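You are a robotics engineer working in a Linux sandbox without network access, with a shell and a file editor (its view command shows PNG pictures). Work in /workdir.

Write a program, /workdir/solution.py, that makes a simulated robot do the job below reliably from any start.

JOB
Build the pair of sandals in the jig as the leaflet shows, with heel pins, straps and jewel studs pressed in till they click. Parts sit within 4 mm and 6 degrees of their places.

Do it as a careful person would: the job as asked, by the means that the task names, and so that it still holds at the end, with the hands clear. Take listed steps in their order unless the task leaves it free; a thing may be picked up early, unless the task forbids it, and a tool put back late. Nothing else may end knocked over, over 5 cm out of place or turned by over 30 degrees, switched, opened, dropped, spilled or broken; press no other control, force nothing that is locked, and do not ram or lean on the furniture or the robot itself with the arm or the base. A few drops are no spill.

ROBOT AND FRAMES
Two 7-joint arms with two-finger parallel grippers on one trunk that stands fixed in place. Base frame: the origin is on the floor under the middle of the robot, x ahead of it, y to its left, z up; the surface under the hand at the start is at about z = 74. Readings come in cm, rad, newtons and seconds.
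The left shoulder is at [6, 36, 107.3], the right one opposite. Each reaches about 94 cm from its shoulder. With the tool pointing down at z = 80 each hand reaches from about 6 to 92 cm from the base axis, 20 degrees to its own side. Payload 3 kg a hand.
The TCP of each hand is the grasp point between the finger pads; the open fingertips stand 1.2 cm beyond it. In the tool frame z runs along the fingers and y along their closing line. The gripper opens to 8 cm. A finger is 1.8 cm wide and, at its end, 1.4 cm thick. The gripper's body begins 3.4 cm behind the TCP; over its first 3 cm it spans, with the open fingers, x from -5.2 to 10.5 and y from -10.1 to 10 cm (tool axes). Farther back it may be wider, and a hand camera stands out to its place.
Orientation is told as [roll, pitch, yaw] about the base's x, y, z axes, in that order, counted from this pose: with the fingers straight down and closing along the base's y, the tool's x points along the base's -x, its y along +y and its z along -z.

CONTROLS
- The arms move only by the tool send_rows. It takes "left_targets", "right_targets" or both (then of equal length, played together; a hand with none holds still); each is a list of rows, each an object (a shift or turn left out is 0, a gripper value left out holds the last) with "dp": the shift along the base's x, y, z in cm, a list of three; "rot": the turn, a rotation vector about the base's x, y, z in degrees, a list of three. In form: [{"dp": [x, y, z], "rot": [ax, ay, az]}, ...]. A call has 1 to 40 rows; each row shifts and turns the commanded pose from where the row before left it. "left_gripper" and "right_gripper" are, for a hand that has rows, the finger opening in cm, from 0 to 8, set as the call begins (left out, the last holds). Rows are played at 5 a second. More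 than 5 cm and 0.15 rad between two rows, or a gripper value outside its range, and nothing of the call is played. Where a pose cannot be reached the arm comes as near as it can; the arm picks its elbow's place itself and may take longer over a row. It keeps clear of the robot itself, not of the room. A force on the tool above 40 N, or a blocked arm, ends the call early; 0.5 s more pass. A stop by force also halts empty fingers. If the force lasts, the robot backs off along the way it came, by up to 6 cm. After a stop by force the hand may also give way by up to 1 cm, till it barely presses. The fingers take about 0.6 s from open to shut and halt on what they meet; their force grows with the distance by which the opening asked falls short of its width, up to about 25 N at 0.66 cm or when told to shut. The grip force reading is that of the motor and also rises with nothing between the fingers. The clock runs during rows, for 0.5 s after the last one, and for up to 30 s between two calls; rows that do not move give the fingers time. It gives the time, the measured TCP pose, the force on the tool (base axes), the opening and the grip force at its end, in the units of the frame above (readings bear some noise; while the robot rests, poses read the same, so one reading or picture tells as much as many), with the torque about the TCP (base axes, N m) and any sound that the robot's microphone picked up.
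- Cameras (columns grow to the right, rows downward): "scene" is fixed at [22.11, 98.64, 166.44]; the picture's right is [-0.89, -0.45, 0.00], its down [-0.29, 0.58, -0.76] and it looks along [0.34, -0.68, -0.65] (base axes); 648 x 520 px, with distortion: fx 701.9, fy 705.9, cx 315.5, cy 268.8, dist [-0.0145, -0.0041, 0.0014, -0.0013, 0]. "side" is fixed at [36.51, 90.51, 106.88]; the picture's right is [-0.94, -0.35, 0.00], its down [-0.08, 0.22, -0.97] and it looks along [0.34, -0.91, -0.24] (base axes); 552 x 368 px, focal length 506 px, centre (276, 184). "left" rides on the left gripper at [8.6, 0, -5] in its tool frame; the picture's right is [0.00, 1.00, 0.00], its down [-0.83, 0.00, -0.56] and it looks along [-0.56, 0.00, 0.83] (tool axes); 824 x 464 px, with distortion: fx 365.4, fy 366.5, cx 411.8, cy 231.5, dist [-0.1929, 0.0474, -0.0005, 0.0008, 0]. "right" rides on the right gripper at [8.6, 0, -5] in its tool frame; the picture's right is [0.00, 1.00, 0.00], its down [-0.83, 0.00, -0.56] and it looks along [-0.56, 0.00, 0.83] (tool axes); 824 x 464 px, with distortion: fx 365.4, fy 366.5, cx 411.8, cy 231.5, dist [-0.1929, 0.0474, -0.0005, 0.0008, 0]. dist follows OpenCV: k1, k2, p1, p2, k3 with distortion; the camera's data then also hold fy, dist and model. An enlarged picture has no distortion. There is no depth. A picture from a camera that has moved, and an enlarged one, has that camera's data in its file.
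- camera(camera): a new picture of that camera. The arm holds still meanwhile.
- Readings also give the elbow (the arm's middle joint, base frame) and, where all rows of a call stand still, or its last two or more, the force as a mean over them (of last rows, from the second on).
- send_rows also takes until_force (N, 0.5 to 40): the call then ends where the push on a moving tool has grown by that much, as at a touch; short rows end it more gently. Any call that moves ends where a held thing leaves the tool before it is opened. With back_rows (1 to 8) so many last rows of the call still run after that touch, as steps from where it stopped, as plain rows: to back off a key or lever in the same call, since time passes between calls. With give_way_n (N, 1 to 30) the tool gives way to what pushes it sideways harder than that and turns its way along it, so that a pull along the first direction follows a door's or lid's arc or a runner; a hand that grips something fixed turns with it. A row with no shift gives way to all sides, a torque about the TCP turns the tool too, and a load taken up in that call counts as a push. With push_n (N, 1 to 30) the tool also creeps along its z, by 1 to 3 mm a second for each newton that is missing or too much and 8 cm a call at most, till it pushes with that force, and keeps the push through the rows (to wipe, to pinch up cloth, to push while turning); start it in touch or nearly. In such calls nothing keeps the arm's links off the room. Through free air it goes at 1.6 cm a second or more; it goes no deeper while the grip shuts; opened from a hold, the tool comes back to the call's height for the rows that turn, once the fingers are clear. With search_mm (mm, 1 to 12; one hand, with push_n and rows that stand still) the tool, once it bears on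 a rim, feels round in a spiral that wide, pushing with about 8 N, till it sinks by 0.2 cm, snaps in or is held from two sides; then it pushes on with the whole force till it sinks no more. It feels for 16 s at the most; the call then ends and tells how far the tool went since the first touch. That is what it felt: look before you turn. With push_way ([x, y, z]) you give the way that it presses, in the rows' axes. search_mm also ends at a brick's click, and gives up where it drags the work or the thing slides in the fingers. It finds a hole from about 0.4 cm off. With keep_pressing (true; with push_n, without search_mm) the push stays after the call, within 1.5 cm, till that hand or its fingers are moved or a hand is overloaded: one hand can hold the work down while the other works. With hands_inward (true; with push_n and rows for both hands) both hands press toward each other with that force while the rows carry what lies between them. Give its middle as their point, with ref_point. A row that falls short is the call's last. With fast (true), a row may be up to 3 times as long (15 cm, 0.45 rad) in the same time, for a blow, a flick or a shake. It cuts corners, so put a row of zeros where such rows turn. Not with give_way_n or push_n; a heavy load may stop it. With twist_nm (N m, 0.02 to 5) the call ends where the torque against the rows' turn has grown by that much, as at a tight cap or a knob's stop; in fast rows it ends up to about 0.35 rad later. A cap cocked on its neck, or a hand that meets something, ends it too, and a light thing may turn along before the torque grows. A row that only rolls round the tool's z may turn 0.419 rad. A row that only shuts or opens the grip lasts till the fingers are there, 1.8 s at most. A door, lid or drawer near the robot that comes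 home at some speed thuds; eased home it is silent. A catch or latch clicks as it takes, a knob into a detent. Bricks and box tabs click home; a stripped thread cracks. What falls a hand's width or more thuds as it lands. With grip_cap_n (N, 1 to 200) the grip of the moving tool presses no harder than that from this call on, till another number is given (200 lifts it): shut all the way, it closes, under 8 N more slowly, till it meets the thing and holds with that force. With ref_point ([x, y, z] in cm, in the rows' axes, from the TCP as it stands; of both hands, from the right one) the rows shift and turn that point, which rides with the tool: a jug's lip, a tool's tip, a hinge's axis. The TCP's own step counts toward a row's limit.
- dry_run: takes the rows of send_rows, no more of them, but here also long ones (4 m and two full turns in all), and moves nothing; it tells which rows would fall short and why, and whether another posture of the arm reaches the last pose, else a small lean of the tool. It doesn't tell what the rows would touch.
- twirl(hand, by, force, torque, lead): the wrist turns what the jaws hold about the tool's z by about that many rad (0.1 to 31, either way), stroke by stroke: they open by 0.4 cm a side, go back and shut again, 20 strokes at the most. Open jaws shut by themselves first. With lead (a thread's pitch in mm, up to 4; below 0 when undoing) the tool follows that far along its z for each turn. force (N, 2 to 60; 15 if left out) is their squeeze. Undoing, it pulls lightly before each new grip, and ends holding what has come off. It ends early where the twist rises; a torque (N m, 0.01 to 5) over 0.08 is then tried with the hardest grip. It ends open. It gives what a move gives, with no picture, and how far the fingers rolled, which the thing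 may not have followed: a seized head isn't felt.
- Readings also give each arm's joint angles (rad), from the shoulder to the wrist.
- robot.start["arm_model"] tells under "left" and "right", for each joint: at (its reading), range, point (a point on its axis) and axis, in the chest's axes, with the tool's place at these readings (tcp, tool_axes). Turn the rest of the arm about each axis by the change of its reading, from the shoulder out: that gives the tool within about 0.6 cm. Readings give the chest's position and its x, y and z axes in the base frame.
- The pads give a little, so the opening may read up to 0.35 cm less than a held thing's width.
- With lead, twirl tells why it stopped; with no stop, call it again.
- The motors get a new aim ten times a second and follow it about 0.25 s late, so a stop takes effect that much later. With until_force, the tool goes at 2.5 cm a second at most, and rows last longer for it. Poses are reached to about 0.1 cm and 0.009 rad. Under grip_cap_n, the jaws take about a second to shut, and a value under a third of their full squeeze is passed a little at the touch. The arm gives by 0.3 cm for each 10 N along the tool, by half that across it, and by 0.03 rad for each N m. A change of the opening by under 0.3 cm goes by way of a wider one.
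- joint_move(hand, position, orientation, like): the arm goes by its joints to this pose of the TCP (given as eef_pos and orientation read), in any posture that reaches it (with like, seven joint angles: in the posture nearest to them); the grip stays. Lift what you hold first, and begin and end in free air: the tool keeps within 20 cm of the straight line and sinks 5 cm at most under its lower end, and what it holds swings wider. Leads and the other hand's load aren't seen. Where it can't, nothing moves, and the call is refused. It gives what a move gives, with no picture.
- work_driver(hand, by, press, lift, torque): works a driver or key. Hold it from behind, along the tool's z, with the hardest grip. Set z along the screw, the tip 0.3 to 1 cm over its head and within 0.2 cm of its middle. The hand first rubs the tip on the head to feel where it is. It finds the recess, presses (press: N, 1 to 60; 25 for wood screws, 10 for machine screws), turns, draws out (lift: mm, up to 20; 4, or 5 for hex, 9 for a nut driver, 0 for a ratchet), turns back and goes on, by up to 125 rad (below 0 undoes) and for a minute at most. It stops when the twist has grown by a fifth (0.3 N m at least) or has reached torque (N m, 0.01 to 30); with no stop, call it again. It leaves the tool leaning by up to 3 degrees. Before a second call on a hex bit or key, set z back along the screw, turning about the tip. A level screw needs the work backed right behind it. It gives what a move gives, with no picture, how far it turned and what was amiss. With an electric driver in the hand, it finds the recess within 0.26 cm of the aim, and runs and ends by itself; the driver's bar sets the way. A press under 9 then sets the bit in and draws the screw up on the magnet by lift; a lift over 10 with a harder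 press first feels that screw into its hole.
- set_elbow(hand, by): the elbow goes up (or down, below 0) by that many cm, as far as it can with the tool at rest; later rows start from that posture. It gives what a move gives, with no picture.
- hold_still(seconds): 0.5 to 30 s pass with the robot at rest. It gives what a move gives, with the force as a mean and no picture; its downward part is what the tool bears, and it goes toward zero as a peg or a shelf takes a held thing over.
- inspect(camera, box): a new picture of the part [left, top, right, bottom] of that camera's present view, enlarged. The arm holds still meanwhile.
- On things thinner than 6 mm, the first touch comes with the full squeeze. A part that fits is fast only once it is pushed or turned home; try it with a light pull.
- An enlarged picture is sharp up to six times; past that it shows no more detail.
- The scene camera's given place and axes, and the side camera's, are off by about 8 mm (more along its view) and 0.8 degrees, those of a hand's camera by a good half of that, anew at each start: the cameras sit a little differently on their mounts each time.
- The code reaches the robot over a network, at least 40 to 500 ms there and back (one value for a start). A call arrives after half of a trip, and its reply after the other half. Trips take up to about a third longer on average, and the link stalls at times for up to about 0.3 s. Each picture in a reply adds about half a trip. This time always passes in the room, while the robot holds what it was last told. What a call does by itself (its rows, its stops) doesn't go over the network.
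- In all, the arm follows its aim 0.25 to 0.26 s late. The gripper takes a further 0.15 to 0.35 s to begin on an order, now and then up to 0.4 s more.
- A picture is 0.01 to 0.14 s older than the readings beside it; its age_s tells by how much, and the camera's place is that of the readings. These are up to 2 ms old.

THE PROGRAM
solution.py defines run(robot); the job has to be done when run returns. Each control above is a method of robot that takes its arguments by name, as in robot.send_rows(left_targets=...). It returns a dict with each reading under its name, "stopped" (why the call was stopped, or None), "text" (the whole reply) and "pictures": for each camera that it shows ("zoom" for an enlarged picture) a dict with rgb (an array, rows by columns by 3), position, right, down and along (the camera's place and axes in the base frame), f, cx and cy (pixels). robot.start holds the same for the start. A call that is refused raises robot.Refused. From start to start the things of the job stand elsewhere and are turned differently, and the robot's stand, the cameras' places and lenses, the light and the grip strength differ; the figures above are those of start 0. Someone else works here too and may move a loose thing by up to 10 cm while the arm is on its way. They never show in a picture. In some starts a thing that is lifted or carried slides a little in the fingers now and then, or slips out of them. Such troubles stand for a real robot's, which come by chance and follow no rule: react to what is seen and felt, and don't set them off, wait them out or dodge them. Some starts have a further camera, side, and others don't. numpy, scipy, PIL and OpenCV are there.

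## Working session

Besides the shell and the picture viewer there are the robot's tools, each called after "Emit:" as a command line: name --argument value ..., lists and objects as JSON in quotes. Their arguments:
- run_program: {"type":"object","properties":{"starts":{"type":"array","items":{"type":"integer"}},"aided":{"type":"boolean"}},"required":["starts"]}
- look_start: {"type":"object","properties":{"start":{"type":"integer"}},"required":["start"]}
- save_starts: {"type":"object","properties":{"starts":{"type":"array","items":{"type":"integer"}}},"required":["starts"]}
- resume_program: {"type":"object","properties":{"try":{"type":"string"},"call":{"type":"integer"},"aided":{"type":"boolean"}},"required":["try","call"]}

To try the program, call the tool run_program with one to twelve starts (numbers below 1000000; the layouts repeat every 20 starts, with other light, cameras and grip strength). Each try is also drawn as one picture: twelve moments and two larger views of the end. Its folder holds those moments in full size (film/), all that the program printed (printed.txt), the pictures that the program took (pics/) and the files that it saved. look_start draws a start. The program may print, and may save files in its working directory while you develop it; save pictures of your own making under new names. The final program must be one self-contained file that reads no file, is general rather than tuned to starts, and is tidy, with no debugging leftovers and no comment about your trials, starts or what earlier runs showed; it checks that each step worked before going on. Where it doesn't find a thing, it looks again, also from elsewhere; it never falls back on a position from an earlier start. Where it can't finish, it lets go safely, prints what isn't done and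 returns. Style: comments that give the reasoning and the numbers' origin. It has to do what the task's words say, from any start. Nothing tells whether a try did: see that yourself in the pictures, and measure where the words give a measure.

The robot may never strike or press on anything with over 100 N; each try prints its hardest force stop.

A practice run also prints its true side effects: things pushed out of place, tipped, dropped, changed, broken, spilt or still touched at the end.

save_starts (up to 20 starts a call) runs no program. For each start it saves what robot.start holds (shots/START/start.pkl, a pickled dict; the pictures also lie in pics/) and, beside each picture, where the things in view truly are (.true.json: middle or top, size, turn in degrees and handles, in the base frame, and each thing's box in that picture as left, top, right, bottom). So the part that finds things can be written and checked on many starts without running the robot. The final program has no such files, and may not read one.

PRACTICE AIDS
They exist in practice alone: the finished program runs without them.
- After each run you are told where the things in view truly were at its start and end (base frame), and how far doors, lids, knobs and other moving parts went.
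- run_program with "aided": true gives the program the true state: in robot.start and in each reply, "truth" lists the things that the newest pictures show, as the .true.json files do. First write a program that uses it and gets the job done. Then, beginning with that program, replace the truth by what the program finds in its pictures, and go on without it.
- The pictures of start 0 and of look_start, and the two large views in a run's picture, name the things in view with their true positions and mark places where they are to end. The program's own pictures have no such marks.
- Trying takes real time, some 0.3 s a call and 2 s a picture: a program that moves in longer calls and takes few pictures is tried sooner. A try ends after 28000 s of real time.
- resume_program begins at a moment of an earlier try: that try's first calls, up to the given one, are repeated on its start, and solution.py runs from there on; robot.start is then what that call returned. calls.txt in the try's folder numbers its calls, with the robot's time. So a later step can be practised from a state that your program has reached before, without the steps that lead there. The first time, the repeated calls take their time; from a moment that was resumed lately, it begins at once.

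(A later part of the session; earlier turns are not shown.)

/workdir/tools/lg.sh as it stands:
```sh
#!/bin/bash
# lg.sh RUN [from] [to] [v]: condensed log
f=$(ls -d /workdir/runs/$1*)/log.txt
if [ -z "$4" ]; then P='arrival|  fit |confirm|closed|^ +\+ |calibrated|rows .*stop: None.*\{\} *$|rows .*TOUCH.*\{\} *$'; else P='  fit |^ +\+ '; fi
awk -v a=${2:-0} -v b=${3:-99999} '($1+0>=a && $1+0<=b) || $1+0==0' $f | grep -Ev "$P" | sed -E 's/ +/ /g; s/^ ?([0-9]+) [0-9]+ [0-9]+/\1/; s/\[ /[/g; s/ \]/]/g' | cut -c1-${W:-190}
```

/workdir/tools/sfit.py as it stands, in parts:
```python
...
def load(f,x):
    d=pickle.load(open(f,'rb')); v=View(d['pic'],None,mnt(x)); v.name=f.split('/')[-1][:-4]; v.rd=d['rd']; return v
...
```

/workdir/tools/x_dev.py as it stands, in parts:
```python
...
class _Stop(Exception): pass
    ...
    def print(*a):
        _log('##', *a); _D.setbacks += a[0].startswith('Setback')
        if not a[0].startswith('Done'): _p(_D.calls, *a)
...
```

```bash
cd /workdir && W=250 tools/lg.sh 017_start45 0 600 | grep -vE "^[0-9]+ (load|support|let go)" | head -120
```

```text
33 search [-20 -48] [47 48] ['v019', 'v020', 'v021', 'v022'] 
40 examined left footbed [-0.02 27.6 5.04 -0. -0.01 0.03] 0.70 -> left footbed [-0.02 27.59 5.07 0.04 0.05 0.01] 0.91 True ['v022', 'v023', 'v024']
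46 examined stud [4.59 -20.3 0.73 -0.01 34.78 -50.33] 0.62 -> stud [4.68 -20.41 1.02 0.01 -0. -0.09] 0.92 True ['v024', 'v025', 'v026']
55 search [6.2 28.4] [18.29 40.48] ['v027', 'v028', 'v029'] 
56 UNWIND right [-2.58 0.61 2.09 2.54 -0.62 1.03 -0.05] [-2.9 -49.55 135.72]
57 unwound [-0.47 -0.3 -0.06 2.57 -0.03 0.88 -0.5] [4.45 -35.58 139.7] [-0. -0.01 0.02 0.17 0.29 -0.06] None time_s: 126.9
left_eef_pos: [63.78, 39.82, 85.43]
left_orientation: [-0.001, -0.365, 1.051]
left_wrist_force: [0.2, 0.2, 0.2]
left_ft_torque: [0.0, -0.01, 0.03]
left_opening: 7.99
left_gripper_force: 
58 PLAN tall strap [3.86 6.92 1.76 0.04 -0.07 53.17] -> None 0.9 l w6.9/7.9 th0 lean0 yaw53 c0.2 | l w6.9/7.9 th0 lean0 yaw0 c0.5 
76 examined tall strap [-9.02 17.21 0.92 -0. -0. 0.1] 0.00 -> tall strap [-9.07 17.1 1.02 -0.08 -0.05 0.14] 0.87 True ['v031', 'v032', 'v033']
77 PLAN right sole [-9.47 -11.25 1.1 5.99 -21.92 19.66] -> None 2.3 l w5.6/6.6 th0 lean22 yaw-160 c0.8 | l w5.6/6.6 th0 lean17 yaw90 c1.3 
96 examined right sole [-12.87 46.6 0.83 -0. -17.32 -90.02] 0.00 -> right sole [-12.86 46.55 1.44 0.11 -13.99 -90.15] 0.92 True ['v035', 'v036', 'v037']
97 SHOVE heel tip [41.81 29.68 -0.05 0.11 0.04 51.95] left c6.8 [-7.5 2.7 0.] 8 lean 39 [41.39 33.82 2.24 -178.76 -39.82 8.97]
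107 search [27.42 24.28] [42.59 39.44] ['v038', 'v039', 'v040'] 
107 examined heel tip [35.19 32.09 -0.05 0.11 0.04 51.95] 0.00 -> heel tip [35.19 32.09 -0.05 0.11 0.04 51.95] 0.00 False ['v038', 'v039', 'v040']
108 PLAN heel tip [38.62 30.63 0.06 0.11 -0.02 49.67] -> None 4.5 l w3.0/4.0 th36 lean35 yaw139 c1.5 | l w3.0/4.0 th36 lean36 yaw180 c2.0 
124 UNWIND left [1.93 0.41 -2.46 2.58 0.32 0.91 -0.77] [8.65 27.89 138.86]
125 unwound [-0.46 -0.32 -0.07 2.59 -0.03 0.87 -0.5] [3.76 35.73 139.84] [0.01 0.04 -0.03 -0.06 0.11 0.12] None time_s: 317.8
left_eef_pos: [41.95, 56.82, 100.85]
left_orientation: [0.005, -0.001, 0.0]
left_wrist_force: [0.2, -1.1, -0.7]
left_ft_torque: [0.0, -0.01, 0.0]
left_opening: 3.93
left_gripper_force: 0
129 examined heel tip [-8.9 -16.89 0. -0. -0. 89.81] 0.00 -> heel tip [-8.86 -16.9 0.06 -0.01 -0.05 90.29] 0.91 True ['v042', 'v043', 'v044']
130 UNWIND right [-1.43 -0.49 0.89 2.56 0.46 0.96 -0.87] [10.64 -25.28 137.47]
131 unwound [-0.46 -0.31 -0.06 2.58 -0.03 0.87 -0.49] [4.19 -35.86 139.76] [-0.03 0.04 0.05 0.11 0.11 -0.] None time_s: 341.8
left_eef_pos: [41.98, 56.78, 100.81]
left_orientation: [0.005, -0.001, 0.0]
left_wrist_force: [0.2, -0.2, -1.0]
left_ft_torque: [0.02, 0.01, -0.01]
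left_opening: 3.93
left_gripper_force:
132 PLAN heel tip [27.28 -3.79 0.33 -0. 0.07 -0.14] -> heel tip of the left sandal 2.3 l w0.6/1.6 th8 lean8 yaw24 c0.1 | l w0.6/1.6 th8 lean8 yaw25 c0.4 
157 seat [0.08 0.04] [-0.02 4.99 0.84 0.2 -0.31 1.23] wanted [-0.01 5.01 0.81 0. -0.03 0.01]
157 ## Done: heel tip of the left sandal
159 PLAN heel tip [-8.86 -16.9 0.06 -0.01 -0.05 90.29] -> heel tip of the right sandal 0.6 l w3.0/4.0 th0 lean0 yaw0 c0.2 | l w3.0/4.0 th0 lean0 yaw-90 c0.0 
190 seat [0.11 0.06] [0.08 -5.05 0.88 0.06 -0.24 -0.62] wanted [-0. -5.02 0.83 -0. -0.01 -0.]
190 ## Done: heel tip of the right sandal
192 PLAN heel [27.74 12.61 0.42 -0.06 -0.06 2.64] -> heel of the left sandal 1.4 l w5.3/6.3 th0 lean0 yaw-19 c0.6 | l w5.3/6.3 th0 lean0 yaw-20 c0.0 
215 seat [0.05 0.1] [-0.02 4.95 1.5 0.04 -0.1 1.29] wanted [-0.01 4.99 1.4 0. 0. 1.41]
215 ## Done: heel of the left sandal
218 PLAN heel [36.35 -34.78 -0.01 -0.15 -0.1 43.25] -> heel of the right sandal 1.3 r w5.6/6.6 th18 lean18 yaw178 c0.2 | r w5.6/6.6 th18 lean18 yaw134 c0.6 
241 seat [0.13 0.05] [0.13 -4.91 1.44 -0.14 -0.24 -0.1] wanted [0.07 -5.01 1.4 0. 0. -0.3]
241 ## Done: heel of the right sandal
244 PLAN left sole [0.01 16.51 4.98 -0.05 0.12 -0.04] -> left sole of the left sandal 1.6 l w5.4/6.4 th0 lean0 yaw-176 c0.0 | l w5.4/6.4 th0 lean0 yaw-175 c0.0 
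269 seat [0.1 0.06] [0.04 4.93 4.79 -0.32 -0.16 0.13] wanted [0.01 4.92 4.8 0. 0. 0.37]
269 ## Done: left sole of the left sandal
271 PLAN right sole [-12.86 46.55 1.44 0.11 -13.99 -90.15] -> right sole of the right sandal 1.3 l w5.6/6.6 th0 lean13 yaw-90 c0.3 | l w5.6/6.6 th0 lean0 yaw0 c0.6 
297 seat [0.12 0.04] [-0.05 -4.86 4.8 -0.22 -0.12 -0.2] wanted [-0.03 -4.89 4.8 0. 0. -0.49]
297 ## Done: right sole of the right sandal
303 examined shank [11.11 42.54 0.65 -0.04 -17.6 -168.44] 0.86 -> shank [11.07 42.55 0.7 -0.06 -17.66 -168.41] 0.81 True ['v084', 'v085', 'v086']
305 PLAN shank [11.07 42.55 0.7 -0.06 -17.66 -168.41] -> shank of the left sandal 7.0 l w1.5/2.5 th27 lean44 yaw11 c2.4 | l w1.5/2.5 th27 lean27 yaw-179 c2.5 
329 seat [0.06 0.02] [0.02 4.91 5.18 1.41 -0.16 -0.48] wanted [0.04 4.94 5.2 0. 0. 0.06]
329 ## Done: shank of the left sandal
336 examined shank [-2.96 -36.69 5.37 17.03 15.09 -39.67] 0.80 -> shank [-2.92 -36.69 5.47 16.8 15.08 -39.82] 0.87 True ['v092', 'v093', 'v094']
338 PLAN shank [-2.92 -36.69 5.47 16.8 15.08 -39.82] -> shank of the right sandal 2.3 r w1.5/2.5 th0 lean22 yaw-39 c1.1 | r w1.5/2.5 th0 lean0 yaw0 c0.4 
363 seat [0.09 0.07] [-0.09 -4.91 5.25 -1.69 0.17 -0.15] wanted [-0.06 -4.86 5.2 0. 0. -0.59]
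363 ## Done: shank of the right sandal
365 PLAN left footbed [-0.02 27.59 5.07 0.04 0.05 0.01] -> left footbed of the left sandal 1.7 l w5.5/6.5 th0 lean0 yaw-179 c0.0 | l w5.5/6.5 th0 lean0 yaw-179 c0.0 
374 rows left 9 {} stop: stopped in row 7 (left hand): the held thing left the tool; the commanded pose is now the measured one F [0.2, -2.8, -0.3] op 0.0 {} 
374 ## Setback: the left footbed slipped out of the left hand
379 examined shank [0.02 4.91 5.18 1.41 -0.16 -0.48] 0.00 -> shank [0.04 4.88 5.26 0.83 0.05 -0.62] 0.80 True ['v104', 'v105', 'v106']
383 examined shank [-0.09 -4.91 5.25 -1.69 0.17 -0.15] 0.00 -> shank [-0.1 -4.94 5.31 0.02 -0.11 -0.43] 0.77 True ['v106', 'v107', 'v108']
391 search [-16.23 -14.85] [33.27 34.65] ['v109', 'v110', 'v111', 'v112'] 
391 ## Done: shank of the left sandal
391 ## Done: shank of the right sandal
392 PLAN left footbed [-0.13 27.19 5.06 0.08 -0.02 0.16] -> left footbed of the left sandal 1.7 l w5.5/6.5 th0 lean0 yaw0 c0.0 | l w5.5/6.5 th0 lean0 yaw0 c0.0 
413 seat [0.09 0.07] [-0.01 4.93 5.41 0.14 -0.19 -0.3] wanted [0.06 4.94 5.4 0. 0. -0.13]
413 ## Done: left footbed of the left sandal
415 PLAN right footbed [-0.02 -27.6 5.01 0.09 -0.04 -0.06] -> right footbed of the right sandal 1.7 r w5.5/6.5 th0 lean0 yaw179 c0.0 | r w5.5/6.5 th0 lean0 yaw179 c0.0 
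437 seat [0.07 0.09] [-0.16 -4.92 5.41 -0.08 -0.24 -0.41] wanted [-0.1 -4.92 5.4 0. 0. -0.3]
437 ## Done: right footbed of the right sandal
439 PLAN pin [27.82 40.7 1.61 -34.61 66.55 87.32] -> pin of the left sandal 4.7 l w3.4/4.4 th36 lean36 yaw109 c1.8 | l w3.4/4.4 th36 lean36 yaw179 c2.1 
462 seat [0.08 1.83] [-0.03 4.92 7.71 -0.01 -0.76 -179.41] wanted [-0.02 4.91 5.9 0. 0. -0.23]
467 rows left 10 {'push_n': 8} stop: None F [-0.3, -1.5, 6.2] op 0.0 {} ('', [52.56, 11.86, 83.34])
468 rows left 10 {'push_n': 15} stop: None F [-1.9, -1.1, 9.0] op 0.0 {} ('', [52.59, 11.9, 82.24])
469 rows left 10 {'push_n': 22} stop: None F [-5.9, 0.9, 22.5] op 0.0 {'heard': 'snap'} ('', [52.6, 11.85, 81.56])
474 pressed 1
476 seat [0.13 -0.01] [0.05 5.02 5.88 -0.17 -0.44 -179.41] wanted [-0.02 4.91 5.9 0. 0. -0.23]
476 ## Done: pin of the left sandal
477 PLAN pin [25.3 -42.13 1.61 59.78 50.99 -55.59] -> None 3.6 r w3.4/4.4 th89 lean23 yaw58 c0.9 | r w3.4/4.4 th89 lean18 yaw0 c2.4 
496 examined pin [-10.68 -16.12 1.61 37.85 66.41 -169.45] 0.00 -> pin [-10.75 -16.19 1.72 20.77 69.51 173.52] 0.91 True ['v134', 'v135', 'v136']
497 PLAN pin [-10.75 -16.19 1.72 20.77 69.51 173.52] -> pin of the right sandal 3.5 r w3.4/4.4 th27 lean43 yaw151 c1.7 | r w3.4/4.4 th27 lean27 yaw-150 c1.3 
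518 seat [0.62 1.9] [-0.02 -5.43 7.66 -3.31 3.65 -142.71] wanted [-0.11 -4.85 5.9 0. 0. -0.36]
518 ## Setback: the pin lies beside its place
524 examined pin [-0.02 -5.43 7.66 -3.31 3.65 -142.71] 0.00 -> pin [-0.09 -5.45 7.63 -2.98 3.68 -142.53] 0.91 True ['v142', 'v143', 'v144']
526 PLAN pin [-0.09 -5.45 7.63 -2.98 3.68 -142.53] -> pin of the right sandal 0.6 l w3.4/4.4 th0 lean4 yaw-103 c0.0 | l w3.4/4.4 th0 lean0 yaw179 c0.1 
542 ## Setback: the right footbed of the right sandal doesn't lie as it did
545 ## Setback: the pin slipped out of the left hand
546 rows right 18 {} stop: stopped in row 1 (left hand): the held thing left the tool; the commanded pose is now the measured one F [-0.4, -0.4, 0.0] op 7.95 {} 
551 examined pin [0.05 5.02 5.88 -0.17 -0.44 -179.41] 0.00 -> pin [-0.03 5.04 5.94 0.04 0.04 -177.58] 0.88 True ['v148', 'v149', 'v150']
557 search [-8.36 -21.66] [25.15 11.84] ['v151', 'v152', 'v153'] missing ['right footbed', 'pin'] [('right footbed', array([-9., 10., 5.]), np.float64(0.13)), ('pin', array([20., -18., 5.]), 0), ('pin', array([19., -15., 5.]), 0), ('pin', array([20.,
557 examined right footbed [-0.11 -4.85 5.43 -0.19 -0.16 -0.36] 0.00 -> right footbed [-0.11 -4.85 5.43 -0.19 -0.16 -0.36] 0.00 False ['v151', 'v152', 'v153']
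563 search [-13.65 -21.71] [19.85 11.79] ['v154', 'v155', 'v156'] missing ['shank', 'right footbed', 'pin'] [('shank', array([-11., -4., 5.]), np.float64(0.18)), ('shank', array([-13., -4., 5.]), np.float64(0.17)), ('shank', array([-16., 3., 5.]), np
563 examined shank [-0.1 -4.94 5.31 0.02 -0.11 -0.43] 0.00 -> shank [-0.1 -4.94 5.31 0.02 -0.11 -0.43] 0.00 False ['v154', 'v155', 'v156']
571 search [-21.65 -29.71] [27.85 19.79] ['v157', 'v158', 'v159', 'v160'] missing ['shank', 'right footbed', 'pin'] [('shank', array([-3., 9., 2.]), np.float64(0.47)), ('shank', array([-4., 9., 2.]), np.float64(0.37)), ('pin', array([17., -15., 4.]),
577 search [-20.08 -7.99] [13.42 25.52] ['v161', 'v162', 'v163'] missing ['shank', 'right footbed', 'pin'] [('shank', array([-7., 14., 2.]), np.float64(0.35)), ('shank', array([-9., 14., 3.]), np.float64(0.23)), ('shank', array([-3., 24., 1.]), np.fl
587 search [0.51 -31.74] [34.02 1.76] ['v164', 'v165', 'v166'] missing ['shank', 'right footbed', 'pin'] [('shank', array([7., -21., 7.]), 0)]
595 search [-23.36 -2.77] [10.14 30.73] ['v167', 'v168', 'v169'] 
left_eef_pos: [42.21, 57.18, 101.04]
left_orientation: [-0.007, -0.002, 0.003]
left_wrist_force: [0.2, 0.4, 0.1]
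left_ft_torque: [-0.01, 0.02, 0.04]
left_opening: 8.01
left_gripper_forc
left_eef_pos: [42.14, 56.94, 100.94]
left_orientation: [0.002, 0.004, 0.0]
left_wrist_force: [0.5, -0.3, 0.1]
left_ft_torque: [-0.02, 0.0, 0.0]
left_opening: 8.01
left_gripper_force: 0.
```

```bash
cd /workdir && W=260 tools/lg.sh 017_start45 497 546 v | grep -v "^left_" | head -90
```

```text
497 PLAN pin [-10.75 -16.19 1.72 20.77 69.51 173.52] -> pin of the right sandal 3.5 r w3.4/4.4 th27 lean43 yaw151 c1.7 | r w3.4/4.4 th27 lean27 yaw-150 c1.3 
498 rows right 13 {'right_gripper': 4.38} stop: None F [-0.5, 0.6, 0.2] op 4.4 {} 
498 arrival [-0.04 -0.18 -0.05 0.25 -0.19 -0.16]
499 confirm [-0.3 -0.52 -0.03] [0. -0. -0.01]
500 rows right 4 {} stop: None F [0.1, 0.3, -0.5] op 4.4 {} 
500 arrival [-0.11 0.04 0.08 -0.11 0.19 0.39]
501 rows right 10 {'until_force': 5} stop: None F [-0.5, 1.4, 0.3] op 4.4 {} 
501 arrival [0.05 0.12 -0.09 -0.23 -0.21 -0.3]
502 rows right 2 {} stop: None F [-0.4, -0.3, 0.2] op 4.4 {} 
502 arrival [0.02 0.02 0.02 0.29 0.19 0.11]
503 rows right 3 {'right_gripper': 0.0} stop: None F [0.0, -0.1, -0.6] op 3.21 {} 
503 closed 3.21 of 3.38 grip 37.6 off [0.02 0.01 0.01 0.29 0.19 0.11]
504 rows right 6 {'until_force': 15} stop: None F [0.4, -1.0, 0.1] op 3.21 {} 
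504 arrival [-0.06 -0.11 -0.14 0. 0. 0.]
505 load 0.68 [-0.22 -0.09 0.12] [-0.1 -1.69 0.06] ['v138']
506 rows right 18 {} stop: None F [0.0, -0.5, 0.0] op 3.21 {} 
506 arrival [0.07 0.2 -0.02 0.02 0.12 -0.04]
508 rows left 13 {'left_gripper': 8.0} stop: None F [0.4, -0.3, -0.6] op 7.98 {} 
508 arrival [0.12 0.54 -0.19 -0.07 0. -0.2]
509 rows left 2 {} stop: None F [-0.2, -0.8, 0.1] op 7.98 {} 
509 arrival [0.01 0.02 -0.04 0.23 -0.06 0.28]
511 load 0.83 [0.28 0.1 -0.17] [0.1 0.83 -0.05] ['v139', 'v140']
511 support [-0.11 -4.85 5.43 -0.19 -0.16 -0.36] part [0.28 -4.91 12.2 0.07 0.97 -142.59]
512 rows right 4 {'until_force': 5} stop: None F [-0.2, -1.0, -0.9] op 3.21 {} 
512 arrival [0. -0.01 -0.07 -0.07 0.11 -0.04]
513 rows right 19 {'until_force': 5} stop: stopped in row 13 (right hand): TOUCH F [1.6, 0.4, -1.4] op 3.21 {} 
513 arrival [-0.77 0.09 -1.64 0.13 -0.12 -0.09]
514 rows right 9 {'until_force': 15} stop: stopped in row 8 (right hand): TOUCH F [0.9, -0.1, -2.1] op 3.21 {} 
514 arrival [-0.41 -0.01 -0.94 -0.1 -0.18 0.01]
514 let go at [-0.07 -4.83 7.84 0.07 -0.19 -142.6]
515 rows right 3 {'right_gripper': 4.38} stop: None F [0.4, -1.0, -0.9] op 4.4 {} 
516 rows right 6 {} stop: None F [0.9, 0.4, -0.1] op 4.4 {} 
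516 arrival [-0.07 0.18 -0.07 0. 0. 0.]
518 seat [0.62 1.9] [-0.02 -5.43 7.66 -3.31 3.65 -142.71] wanted [-0.11 -4.85 5.9 0. 0. -0.36]
518 ## Setback: the pin lies beside its place
520 rows right 3 {'right_gripper': 8.0} stop: None F [0.0, -0.7, -0.2] op 7.95 {} 
520 arrival [0.05 -0.05 0.1 -0.27 -0.09 -0.16]
523 rows right 14 {'right_gripper': 8.0} stop: None F [-0.4, 0.1, 0.4] op 7.95 {} 
523 arrival [-0.01 -0.04 -0.08 0.4 -0.21 0.33]
524 examined pin [-0.02 -5.43 7.66 -3.31 3.65 -142.71] 0.00 -> pin [-0.09 -5.45 7.63 -2.98 3.68 -142.53] 0.91 True ['v142', 'v143', 'v144']
525 rows right 17 {} stop: None F [-0.5, -0.5, 1.6] op 7.95 {} 
525 arrival [-0.1 0.08 0.01 -0.52 -0.16 -0.19]
526 PLAN pin [-0.09 -5.45 7.63 -2.98 3.68 -142.53] -> pin of the right sandal 0.6 l w3.4/4.4 th0 lean4 yaw-103 c0.0 | l w3.4/4.4 th0 lean0 yaw179 c0.1 
527 rows left 12 {'left_gripper': 4.38} stop: None F [-0.2, 1.1, -0.1] op 4.39 {} 
527 arrival [0.18 0.08 0.35 0.3 -0.03 0.09]
528 rows left 2 {} stop: None F [0.4, -0.6, 0.7] op 4.39 {} 
528 arrival [-0.07 0.06 -0.06 -0.32 -0.03 -0.02]
529 confirm [-0.54 0.33 0.02] [-0. -0.02 0.02]
530 rows left 4 {} stop: None F [-0.3, 0.0, 0.4] op 4.39 {} 
530 arrival [-0.14 -0.13 -0.04 -0.02 0.07 -0.02]
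531 rows left 11 {'until_force': 5} stop: None F [0.7, -0.2, -1.2] op 4.39 {} 
531 arrival [0.09 -0.04 -0.25 -0.02 0.07 -0.02]
532 rows left 2 {} stop: None F [-0.6, 0.0, -0.3] op 4.39 {} 
532 arrival [0.02 -0.03 -0.06 -0.02 0.07 -0.02]
533 rows left 2 {} stop: None F [-0.1, -0.4, -0.4] op 4.39 {} 
533 arrival [-0.03 0.08 0.15 -0.02 0.07 -0.02]
534 rows left 2 {} stop: None F [-1.2, 0.3, 0.3] op 4.39 {} 
534 arrival [-0.01 0.08 0.03 -0.02 0.07 -0.02]
535 rows left 3 {'left_gripper': 0.0} stop: None F [1.6, -0.1, 0.2] op 3.2 {} 
535 closed 3.2 of 3.38 grip 38.1 off [-0.03 0.1 0.05 0.03 -0.33 0.09]
536 rows left 6 {'until_force': 15} stop: None F [-0.4, -0.1, -1.6] op 3.2 {} 
536 arrival [-0.05 0.01 -0.3 0.23 -0. 0.]
537 load 0.57 [-0.11 0.1 -0.] [1.95 0.4 -0.01] ['v146']
538 rows left 13 {} stop: None F [0.8, 0.4, -1.2] op 3.2 {} 
538 arrival [-0.03 -0.03 0.12 -0.05 0.21 -0.43]
540 rows right 18 {'right_gripper': 8.0} stop: None F [0.2, -0.4, 0.0] op 7.95 {} 
540 arrival [0.03 0.19 -0.02 0.31 -0.02 0.06]
542 load 0.47 [0. -0.01 0.01] [0.39 -0.36 -0.02] ['v147', 'v148']
542 ## Setback: the right footbed of the right sandal doesn't lie as it did
543 rows left 2 {} stop: None F [-0.5, 0.9, -1.7] op 3.2 {} 
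545 rows left 13 {} stop: None F [0.3, -4.5, 17.9] op 0.02 {} 
545 ## Setback: the pin slipped out of the left hand
546 rows right 18 {} stop: stopped in row 1 (left hand): the held thing left the tool; the commanded pose is now the measured one F [-0.4, -0.4, 0.0] op 7.95 {} 
```

```bash
cd /workdir && W=260 tools/lg.sh 017_start48 653 686 v | grep -v "^left_" | head -70; grep -n "" runs/017_start48/calls.txt | sed -n 670,686p | cut -c1-400
```

```text
653 PLAN low strap [8.96 -24.85 1.36 0.02 -0. 99.6] -> low strap of the right sandal 1.2 r w6.2/7.2 th8 lean9 yaw99 c0.2 | r w6.2/7.2 th8 lean8 yaw-179 c0.6 
654 rows right 8 {'right_gripper': 7.16} stop: None F [-0.5, -0.8, -0.1] op 7.17 {} 
654 arrival [-0.07 0.04 0.08 0.34 -0.09 -0.04]
655 confirm [-0.05 0.02 0.05] [0. -0. 0.02]
656 rows right 3 {} stop: None F [-0.7, -0.8, 0.5] op 7.17 {} 
656 arrival [-0.03 -0. -0.06 -0.24 -0.02 -0.]
657 rows right 11 {'until_force': 5} stop: None F [-0.6, -1.0, -0.1] op 7.17 {} 
657 arrival [0.1 -0.07 0.02 -0.24 -0.02 -0.]
658 rows right 2 {} stop: None F [-0.8, 0.8, -0.1] op 7.17 {} 
658 arrival [-0.05 -0.05 0.03 0.16 0.26 -0.]
659 rows right 2 {} stop: None F [-0.4, 0.6, 0.1] op 7.17 {} 
659 arrival [0.05 -0. -0.06 0.1 -0.42 -0.]
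660 rows right 2 {} stop: None F [0.3, 0.1, -0.4] op 7.17 {} 
660 arrival [-0.01 0.03 0.04 0.2 0.26 -0.11]
661 rows right 3 {'right_gripper': 0.0} stop: None F [0.4, 0.1, 0.2] op 6.12 {} 
661 closed 6.12 of 6.16 grip 39.5 off [0.01 0.03 0.06 0.22 0.26 -0.]
662 rows right 6 {'until_force': 15} stop: None F [0.0, 0.6, 0.2] op 6.12 {} 
662 arrival [-0.03 -0.01 -0.03 0. 0. 0.]
663 load 0.71 [0.04 0.04 -0.1] [-0.8 6.03 -0.13] ['v198']
664 rows right 16 {} stop: None F [-0.4, 0.2, -0.3] op 6.11 {} 
664 arrival [-0.08 0.13 -0.01 -0.09 -0.08 0.09]
666 rows left 10 {'left_gripper': 8.0} stop: None F [-0.1, 0.3, -0.7] op 8.0 {} 
666 arrival [0.02 0.15 0.13 -0.12 0.06 0.14]
668 load 0.91 [0.02 -0.01 0.06] [0.81 -6.28 0.4] ['v199', 'v200']
668 support [0.01 -4.99 5.41 0. -0.14 0.07] part [15.86 -4.92 4.43 -0.56 -6.42 -179.99]
669 rows right 2 {} stop: None F [0.7, -0.5, -0.2] op 6.12 {} 
669 arrival [0.28 -0.16 0.04 0.17 -1.95 -0.31]
671 load 0.94 [-0. -0. 0.01] [0.13 0.14 -0.09] ['v201', 'v202']
671 support [0.01 -4.99 5.39 -0.04 -0.2 0.06] part [16.17 -4.77 4.33 -0.42 -1.77 -179.65]
672 rows right 4 {'until_force': 5} stop: None F [-0.6, 0.6, 1.2] op 6.12 {} 
672 arrival [0.17 -0.27 -0.78 -0.06 -1.17 -0.2]
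673 rows right 2 {} stop: None F [-0.2, -0.4, 0.6] op 6.12 {} 
673 arrival [0.19 -0.27 -0.64 -0.06 -1.17 -0.2]
673 ## Setback: the right hand didn't arrive (out of reach)
674 rows right 2 {} stop: None F [-0.2, -0.5, 0.0] op 6.12 {} 
675 dry right hand would fall short: row 3, 4, 5, 6, 7 (row 3: joint 4 at its end (1 is at the shoulder); short by 9.4 cm and 1.082 rad; another posture of the arm reaches the last pose)
676 rows left 10 {} stop: None F [-0.8, -0.1, 0.3] op 8.0 {} 
676 arrival [0.07 -0.04 -0.2 0.38 -0.1 -0.17]
677 rows right 29 {} stop: None F [0.4, -0.9, 0.1] op 6.12 {} 
677 arrival [-26.29 12.27 -2.68 28.84 -0.31 177.33]
677 ## Setback: the right hand didn't arrive (out of reach)
678 rows right 2 {} stop: None F [0.1, 1.3, -0.5] op 6.12 {} 
679 rows right 27 {} stop: None F [0.2, -0.1, -0.4] op 6.12 {} 
679 arrival [-26.26 12.28 -2.64 -28.96 0.2 -176.87]
679 ## Setback: the right hand didn't arrive (out of reach)
680 rows right 2 {} stop: None F [0.4, -0.2, -1.3] op 6.12 {} 
681 rows right 27 {} stop: None F [0.3, 0.6, -0.8] op 6.1 {} 
681 arrival [-26.24 12.31 -2.58 -28.46 1.06 -175.94]
681 ## Setback: the right hand didn't arrive (out of reach)
682 rows right 2 {} stop: None F [0.8, -0.5, -1.9] op 6.1 {} 
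683 rows right 27 {} stop: None F [-0.4, 0.2, -0.4] op 6.1 {} 
683 arrival [-26.22 12.31 -2.63 -28.31 1.04 -174.92]
683 ## Setback: the right hand didn't arrive (out of reach)
684 rows right 2 {} stop: None F [0.0, -0.1, -1.1] op 6.1 {} 
685 rows right 27 {} stop: None F [-0.3, -0.2, -0.4] op 6.1 {} 
685 arrival [-26.09 12.33 -2.56 -28.38 1.37 -174.13]
685 ## Setback: the right hand didn't arrive (out of reach)
685 stopped by config
685 end, cpu 455 rss 1010
670:670 1289.6 s inspect
671:671 1289.8 s inspect
672:672 1291.3 s send_rows
673:673 1292.1 s send_rows
674:674 1293.1 s send_rows
675:675 1296.2 s dry_run
676:676 1299.0 s send_rows
677:677 1300.4 s send_rows
678:678 1301.5 s send_rows
679:679 1305.0 s send_rows
680:680 1306.1 s send_rows
681:681 1310.1 s send_rows
682:682 1311.2 s send_rows
683:683 1315.0 s send_rows
684:684 1316.0 s send_rows
685:685 1320.0 s send_rows
```

```bash
cd /workdir/tools && cat > /tmp/j.py <<'EOF'
import glob,pickle,sys,numpy as np
np.set_printoptions(precision=2,suppress=True,linewidth=200)
d=glob.glob('/workdir/runs/%s*'%sys.argv[1])[0]
for f in sorted(glob.glob(d+'/ck*.pkl')):
    c=int(f[-8:-4])
    if int(sys.argv[2])<=c<=int(sys.argv[3]):
        r=pickle.load(open(f,'rb'))['readings']
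        for h in sys.argv[4:]: print(c,h,np.array(r[h+'_joint angles']),r[h+'_elbow'],r[h+'_eef_pos'],r[h+'_orientation'])
s=pickle.load(open(d+'/start.pkl','rb')); print(s['arm_model']['right']['range'])
EOF
python /tmp/j.py 017_start48 570 690 right; ls ../runs/017_start48/ | head -5; ls ../runs/017_start48/pics | tail -3; grep -n "UNWIND" ../runs/017_start48/log.txt | cut -c1-150
```

```text
577 right [ 0.33  0.29  0.51  2.13 -1.08  0.42  1.37] [19.76, -26.96, 135.36] [48.66, 11.09, 97.08] [-0.002, -0.578, 0.349]
610 right [-0.86 -0.34  0.33  2.58  0.14  0.87 -0.64] [6.06, -32.16, 139.67] [41.93, -57.08, 100.99] [-0.002, -0.009, 0.0]
626 right [-0.86 -0.34  0.33  2.58  0.14  0.88 -0.64] [5.86, -32.1, 139.68] [41.94, -57.06, 100.98] [-0.002, -0.009, 0.0]
651 right [-0.    0.43  0.7   2.1   1.51  0.07 -1.98] [25.07, -30.81, 133.37] [58.53, -0.38, 92.76] [0.005, -0.768, 1.045]
673 right [ 0.57  1.6   0.14  0.11 -0.04  1.57 -2.57] [31.72, -18.27, 98.42] [68.87, 7.34, 79.23] [-0.002, -0.17, -3.135]
677 right [ 0.56  1.52  0.25  0.12 -0.16  1.66 -2.56] [31.92, -17.29, 101.14] [69.1, 7.38, 84.99] [0.005, -0.171, -3.135]
679 right [ 0.56  1.52  0.25  0.11 -0.16  1.66 -2.54] [32.05, -17.48, 100.94] [69.08, 7.39, 84.94] [0.004, -0.173, 3.129]
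681 right [ 0.56  1.52  0.32  0.12 -0.23  1.66 -2.52] [31.92, -17.23, 101.05] [69.06, 7.42, 84.88] [0.014, -0.169, 3.11]
683 right [ 0.56  1.52  0.32  0.11 -0.23  1.66 -2.5 ] [31.79, -16.94, 100.94] [69.04, 7.42, 84.93] [0.014, -0.169, 3.092]
685 right [ 0.55  1.53  0.42  0.1  -0.33  1.66 -2.48] [31.11, -16.62, 100.89] [68.92, 7.44, 84.84] [0.018, -0.171, 3.078]
[[-2.86234, 2.86234], [-1.72788, 1.72788], [-2.86234, 2.86234], [0.10472, 3.03687], [-2.86234, 2.86234], [-0.57596, 3.12414], [-3.64774, 2.07694]]
calls.txt
ck0081.pkl
ck0097.pkl
ck0116.pkl
ck0157.pkl
723_zoom.png
724_zoom.json
724_zoom.png
320: 236  432  710 UNWIND right [-1.3  -0.42  0.76  2.56  0.36  0.93 -0.81] [  9.51 -27.28 138.71]
528: 350  668  997 UNWIND left [-1.42 -0.49  0.88  2.56  0.46  0.95 -0.88] [ 10.6   24.95 137.81]
```

View /workdir/runs/017_start48/film.png

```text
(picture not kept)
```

```bash
cd /workdir/tools && cat ov.py | head -30; ls ../runs/017_start45/o05[0-4]*; python ov.py 017_start45 o0511_both o0518_seat o0524_examine; grep -n "" ../runs/017_start45/calls.txt | sed -n 510,518p; for r in ../runs/01[67]_*; do grep -A8 "PLAN pin.*-> pin" $r/log.txt >/dev/null; awk '/PLAN pin.*-> pin/{p=1} /Done: pin/{p=0} p&&/(TOUCH|let go|seat)/' $r/log.txt | sed -E 's/ +/ /g' | cut -c1-170; echo; done
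```

```text
# usage: ov.py RUN pattern... : draws the saved overlays
from dev import *
exec(open('/workdir/tools/x_dev.py').read().split('_real_run')[0])
d=glob.glob('/workdir/runs/%s*'%sys.argv[1])[0]; ims=[]
for pat in sys.argv[2:]:
    if pat[0]=='v': ims.append(draw(_vload(d+'/'+pat+'.pkl'),[])); continue
    for f in sorted(glob.glob(d+'/o*%s*.pkl'%pat)):
        vs,items=ld(f)
        for v in vs[:int(os.environ.get('NV',2))]:
            v=_vload(v); it=[(JIG_SHAPE if n=='jig' else SHAPES[n],at) for n,at in items]
            im=draw(v,it,blockers=[apply(a,s.triangles) for s,a in it]+[mesh(JIG+WOOD)]); cv2.putText(im,os.path.basename(f)[:-4]+' '+v.file[-8:-4],(5,22),0,.8,(255,255,0),2); ims.append(im)
mont(ims,'/workdir/view/a.png',int(os.environ.get('NC',2)))
print(len(ims))
../runs/017_start45/o0505_load.pkl
../runs/017_start45/o0511_both.pkl
../runs/017_start45/o0511_load.pkl
../runs/017_start45/o0518_seat.pkl
../runs/017_start45/o0524_examine.pkl
../runs/017_start45/o0529_confirm.pkl
../runs/017_start45/o0537_load.pkl
../runs/017_start45/o0542_load.pkl
510:510 1043.2 s inspect
511:511 1043.5 s inspect
512:512 1045.4 s send_rows
513:513 1048.6 s send_rows
514:514 1050.9 s send_rows
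515:515 1052.5 s send_rows
516:516 1054.5 s send_rows
517:517 1054.7 s inspect
518:518 1055.0 s inspect
 392 822 1322 rows right 21 {'until_force': 5} stop: stopped in row 13 (right hand): TOUCH F [0.6, 0.6, -2.2] op 3.24 {} 
 393 825 1328 let go at [ 0.09 5.04 7.02 -0.19 0.02 55.33]
 398 830 1337 seat [0.1 1.09] [ 0.01 4.99 6.98 -0.32 0.12 55.33] wanted [0.1 5.03 5.9 0. 0. 0.24]
 401 837 1343 rows right 12 {'until_force': 5} stop: stopped in row 6 (right hand): TOUCH F [0.1, 0.5, 0.0] op 0.0 {} 
 411 857 1385 seat [0.06 0.01] [ 0.05 5.06 5.89 -0.15 -0.52 55.33] wanted [0.1 5.03 5.9 0. 0. 0.24]
 460 975 1540 rows left 20 {'until_force': 5} stop: stopped in row 12 (left hand): TOUCH F [-0.1, 0.2, -0.3] op 3.24 {} 
 461 978 1547 let go at [ 0.08 -5.07 7.19 -0.07 -0.25 -20.34]
 466 982 1557 seat [0.15 1.32] [ 0.05 -5.08 7.2 -0.82 0.42 -20.35] wanted [-0.04 -4.98 5.9 0. 0. -0.19]
 469 988 1564 rows left 13 {'until_force': 5} stop: stopped in row 5 (left hand): TOUCH F [-0.7, -0.2, 0.3] op 0.02 {} 
 478 1003 1595 seat [0.14 0.03] [ 0. -5.08 5.92 -0.29 -0.27 -20.34] wanted [-0.04 -4.98 5.9 0. 0. -0.19]

 324 707 1164 rows right 20 {'until_force': 5} stop: stopped in row 13 (right hand): TOUCH F [-0.7, 0.4, -1.1] op 3.26 {} 
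 325 710 1169 rows right 10 {'until_force': 15} stop: stopped in row 8 (right hand): TOUCH F [0.1, 0.9, -0.5] op 3.26 {} 
 325 710 1169 let go at [ 0.1 5.03 7.85 -0.01 0.01 150.79]
 329 713 1177 seat [0.07 1.76] [ 0.03 4.99 7.63 0.87 -0.23 150.79] wanted [0.04 4.97 5.9 0. 0. 0.81]
 332 720 1183 rows right 15 {'until_force': 5} stop: stopped in row 5 (right hand): TOUCH F [0.1, 0.7, -0.6] op 0.0 {} 
 342 740 1214 seat [0.08 0.02] [ 0.07 4.99 5.9 -0.54 -0.18 150.79] wanted [0.04 4.97 5.9 0. 0. 0.81]
 359 779 1256 rows right 21 {'until_force': 5} stop: stopped in row 12 (right hand): TOUCH F [0.7, -0.6, -2.1] op 3.15 {} 
 360 782 1261 let go at [ 0.09 -4.89 6.85 0.06 0.15 -151.01]
 365 787 1270 seat [0.11 0.93] [ 0.05 -4.9 6.81 -0.03 -0.6 -151.01] wanted [-0.05 -4.96 5.9 0. 0. 0.03]
 369 798 1278 rows right 11 {'until_force': 5} stop: stopped in row 5 (right hand): TOUCH F [0.6, 0.3, -0.5] op 0.0 {} 
 378 815 1309 seat [0.17 0.09] [ 0.08 -4.94 5.97 -0.24 0.61 -151.02] wanted [-0.05 -4.96 5.9 0. 0. 0.03]

 381 802 1274 rows right 19 {'until_force': 5} stop: stopped in row 13 (right hand): TOUCH F [0.7, 0.6, 0.4] op 3.19 {} 
 382 804 1278 rows right 10 {'until_force': 15} stop: stopped in row 7 (right hand): TOUCH F [-0.2, -0.7, -0.3] op 3.19 {} 
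 382 804 1278 let go at [-0.03 4.96 8.06 0.07 -0.35 37.9 ]
 386 808 1284 seat [0.12 2.11] [-0.16 5. 7.97 -0.18 -1.4 37.91] wanted [-0.1 4.94 5.9 0. 0. 0.18]
 389 813 1289 rows right 17 {'until_force': 5} stop: stopped in row 5 (right hand): TOUCH F [-0.5, -0.1, 0.4] op 0.0 {} 
 398 827 1318 seat [0.17 0.05] [-0.02 5.03 5.92 -0.64 -0.54 37.91] wanted [-0.1 4.94 5.9 0. 0. 0.18]
 431 916 1431 rows right 20 {'until_force': 5} stop: stopped in row 12 (right hand): TOUCH F [-0.1, -0.8, -0.7] op 3.22 {} 
 432 918 1436 rows right 11 {'until_force': 15} stop: stopped in row 9 (right hand): TOUCH F [0.5, 0.5, 0.0] op 3.22 {} 
 432 918 1436 let go at [ 0.02 -4.86 7.85 -0.11 0.12 -154.75]
 436 922 1443 seat [0.18 1.97] [ 0.03 -4.94 7.83 -0.99 -1.1 -154.75] wanted [-0.09 -4.83 5.9 0. 0. -0.32]
 440 931 1452 rows right 16 {'until_force': 5} stop: stopped in row 7 (right hand): TOUCH F [1.1, 0.3, 0.8] op 0.0 {} 
 449 952 1481 seat [0.14 0.14] [ 0.02 -4.91 6.03 -0.6 -0.14 -154.75] wanted [-0.09 -4.83 5.9 0. 0. -0.32]

 477 1010 1580 rows right 19 {'until_force': 5} stop: stopped in row 12 (right hand): TOUCH F [-0.2, -0.2, -0.6] op 3.22 {} 
 478 1013 1586 rows right 10 {'until_force': 15} stop: stopped in row 8 (right hand): TOUCH F [0.7, -0.7, 0.5] op 3.22 {} 
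 478 1013 1586 let go at [ 0.06 5.13 7.89 0.38 0.28 151.57]
 482 1016 1593 seat [0.08 2. ] [ 0.02 5.1 7.87 0.63 -0.9 151.56] wanted [-0.04 5.06 5.9 0. 0. -0.47]
 486 1024 1602 rows right 16 {'until_force': 5} stop: stopped in row 6 (right hand): TOUCH F [0.0, 1.1, 1.1] op 0.0 {} 
 495 1041 1638 seat [0.13 0.04] [ 0.03 5.07 5.91 -0.65 0.29 151.57] wanted [-0.04 5.06 5.9 0. 0. -0.47]
 517 1081 1690 rows right 19 {'until_force': 5} stop: stopped in row 9 (right hand): TOUCH F [0.7, -0.4, -0.2] op 3.16 {} 
 518 1084 1698 let go at [ -0.04 -4.95 7.22 0.3 0.02 -149.89]
 523 1089 1707 seat [0.16 1.36] [ -0.01 -4.91 7.23 0.75 -0.62 -149.9 ] wanted [-0.12 -5.03 5.9 0. 0. 0. ]
 527 1099 1715 rows right 14 {'until_force': 5} stop: stopped in row 5 (right hand): TOUCH F [-0.8, 0.1, 0.7] op 0.01 {} 
 537 1122 1745 seat [0.22 0.02] [ 0.05 -4.97 5.9 -0.12 0.6 -149.89] wanted [-0.12 -5.03 5.9 0. 0. 0. ]

 589 1358 1485 rows right 19 {'until_force': 5} stop: stopped in row 12 (right hand): TOUCH F [0.4, -0.2, 0.5] op 3.19 {} 
 590 1361 1489 let go at [ 0.05 5.1 7.34 0.14 0.43 -125.68]
 595 1366 1497 seat [0.05 1.45] [ 0.05 5.01 7.33 -0.12 -0.75 -125.68] wanted [ 0.03 5.01 5.9 0. 0. -0.59]
 599 1374 1502 rows right 14 {'until_force': 5} stop: stopped in row 7 (right hand): TOUCH F [-0.7, 0.0, -0.1] op 0.03 {} 
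 609 1395 1525 seat [0.12 0.06] [ 0.07 5.07 5.94 -0.6 0.38 -125.68] wanted [ 0.03 5.01 5.9 0. 0. -0.59]
 649 1522 1650 rows left 19 {'until_force': 5} stop: stopped in row 12 (left hand): TOUCH F [-0.4, -1.0, -1.7] op 3.21 {} 
 650 1525 1654 rows left 10 {'until_force': 15} stop: stopped in row 9 (left hand): TOUCH F [-0.3, -0.1, -2.1] op 3.21 {} 
 650 1525 1654 let go at [ 0.01 -4.91 7.81 -0. 0.08 -174.89]
 654 1529 1661 seat [0.12 1.73] [ -0.06 -4.97 7.61 -0.5 -0.4 -174.88] wanted [-0.01 -4.87 5.9 0. 0. 0.17]
 658 1541 1667 rows left 15 {'until_force': 5} stop: stopped in row 6 (left hand): TOUCH F [0.3, 0.0, 0.0] op 0.0 {} 
 669 1567 1696 seat [0.15 0.03] [ -0.02 -4.97 5.91 0.53 -0.22 -174.89] wanted [-0.01 -4.87 5.9 0. 0. 0.17]


 443 908 1161 rows left 10 {'until_force': 5} stop: stopped in row 10 (left hand): TOUCH F [0.0, 0.1, 0.8] op 4.4 {} 
 457 934 1185 rows left 21 {'until_force': 5} stop: stopped in row 12 (left hand): TOUCH F [-0.8, -0.2, -1.5] op 3.2 {} 
 458 936 1188 rows left 12 {'until_force': 15} stop: stopped in row 8 (left hand): TOUCH F [0.0, -0.1, -1.9] op 3.2 {} 
 458 936 1188 let go at [ 0.07 4.91 7.86 -0.11 -0.1 -179.41]
 462 940 1193 seat [0.08 1.83] [ -0.03 4.92 7.71 -0.01 -0.76 -179.41] wanted [-0.02 4.91 5.9 0. 0. -0.23]
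 466 946 1198 rows left 15 {'until_force': 5} stop: stopped in row 5 (left hand): TOUCH F [-0.5, 0.2, 0.2] op 0.0 {} 
 476 967 1222 seat [ 0.13 -0.01] [ 0.05 5.02 5.88 -0.17 -0.44 -179.41] wanted [-0.02 4.91 5.9 0. 0. -0.23]
 513 1049 1297 rows right 19 {'until_force': 5} stop: stopped in row 13 (right hand): TOUCH F [1.6, 0.4, -1.4] op 3.21 {} 
 514 1051 1301 rows right 9 {'until_force': 15} stop: stopped in row 8 (right hand): TOUCH F [0.9, -0.1, -2.1] op 3.21 {} 
 514 1051 1301 let go at [ -0.07 -4.83 7.84 0.07 -0.19 -142.6 ]
 518 1054 1308 seat [0.62 1.9 ] [ -0.02 -5.43 7.66 -3.31 3.65 -142.71] wanted [-0.11 -4.85 5.9 0. 0. -0.36]

 456 874 1201 rows left 20 {'until_force': 5} stop: stopped in row 13 (left hand): TOUCH F [0.7, 0.0, -1.7] op 3.16 {} 
 457 876 1204 rows left 10 {'until_force': 15} stop: stopped in row 8 (left hand): TOUCH F [0.5, -0.6, -1.7] op 3.16 {} 
 457 876 1204 let go at [ 0.07 4.97 7.85 -0. 0.14 -166.88]
 461 879 1209 seat [0.09 1.9 ] [ 0.01 4.96 7.77 -0.12 -0.93 -166.88] wanted [0.02 4.93 5.9 0. 0. 0.16]
 465 890 1215 rows left 16 {'until_force': 5} stop: stopped in row 5 (left hand): TOUCH F [0.0, -1.4, 0.0] op 0.0 {} 
 476 913 1240 seat [ 0.1 -0.02] [ 0.08 5. 5.87 -0.29 -0.22 -166.88] wanted [0.02 4.93 5.9 0. 0. 0.16]
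 509 987 1310 rows right 21 {'until_force': 5} stop: stopped in row 12 (right hand): TOUCH F [0.6, 0.8, -0.7] op 3.18 {} 
 510 989 1314 rows right 11 {'until_force': 15} stop: stopped in row 9 (right hand): TOUCH F [0.1, -0.7, -1.3] op 3.18 {} 
 510 989 1314 let go at [ 0.14 -4.85 7.83 -0.3 -0.3 75.48]
 514 993 1321 seat [0.12 1.7 ] [-0. -4.92 7.58 0.19 0.61 75.48] wanted [ 0.09 -4.95 5.9 0. 0. 0.33]
 518 999 1326 rows right 15 {'until_force': 5} stop: stopped in row 6 (right hand): TOUCH F [-0.9, 1.0, -0.3] op 0.0 {} 
 528 1017 1347 seat [0.11 0.06] [ 0.06 -4.9 5.94 0.11 -0.66 75.47] wanted [ 0.09 -4.95 5.9 0. 0. 0.33]
Traceback (most recent call last):
  File "/workdir/tools/ov.py", line 12, in <module>
    mont(ims,'/workdir/view/a.png',int(os.environ.get('NC',2)))
    ~~~~^^^^^^^^^^^^^^^^^^^^^^^^^^^^^^^^^^^^^^^^^^^^^^^^^^^^^^^
  File "/workdir/tools/mont.py", line 16, in mont
    h=max(a.shape[0] for a in ims); w=max(a.shape[1] for a in ims)
ValueError: max() iterable argument is empty
```

View /workdir/view/a.png

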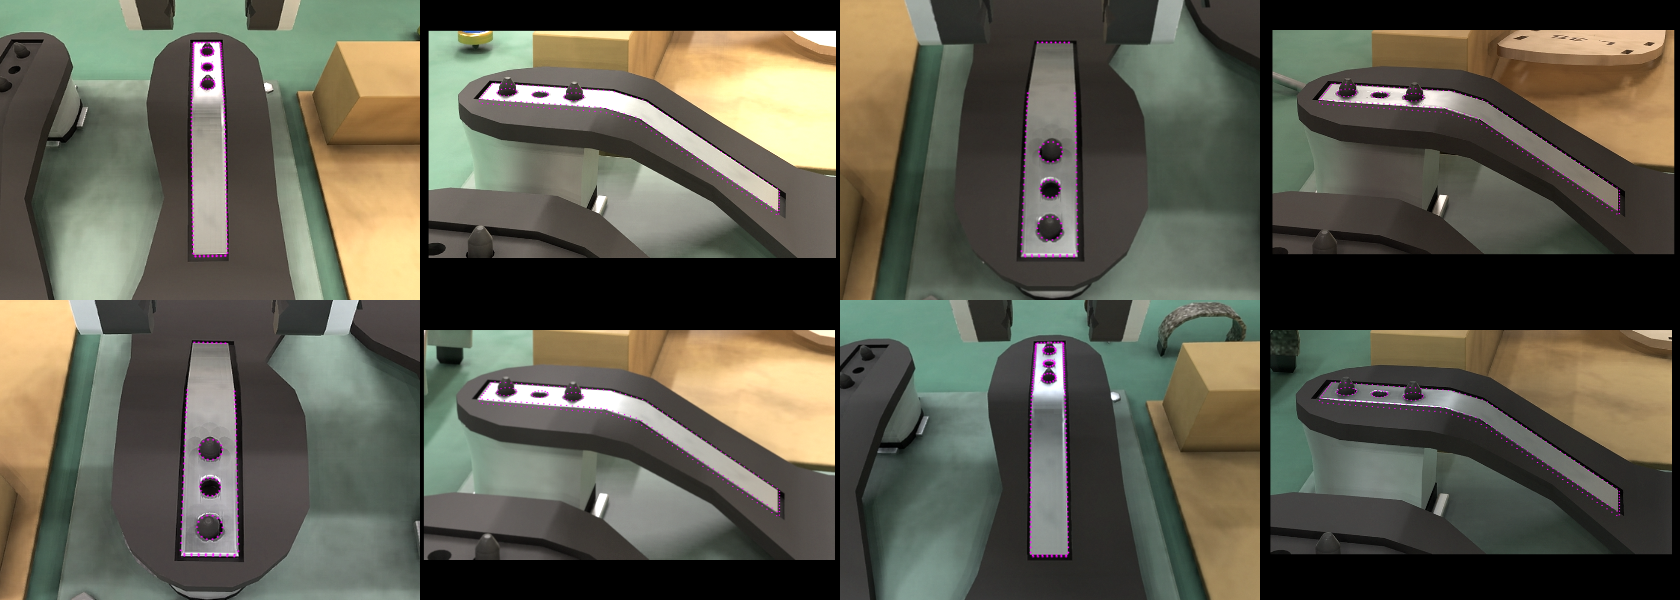

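```bash
cd /workdir/tools && NC=3 python ov.py 017_start45 0511_both 0518_seat 0524_examine
```

```text
6
```

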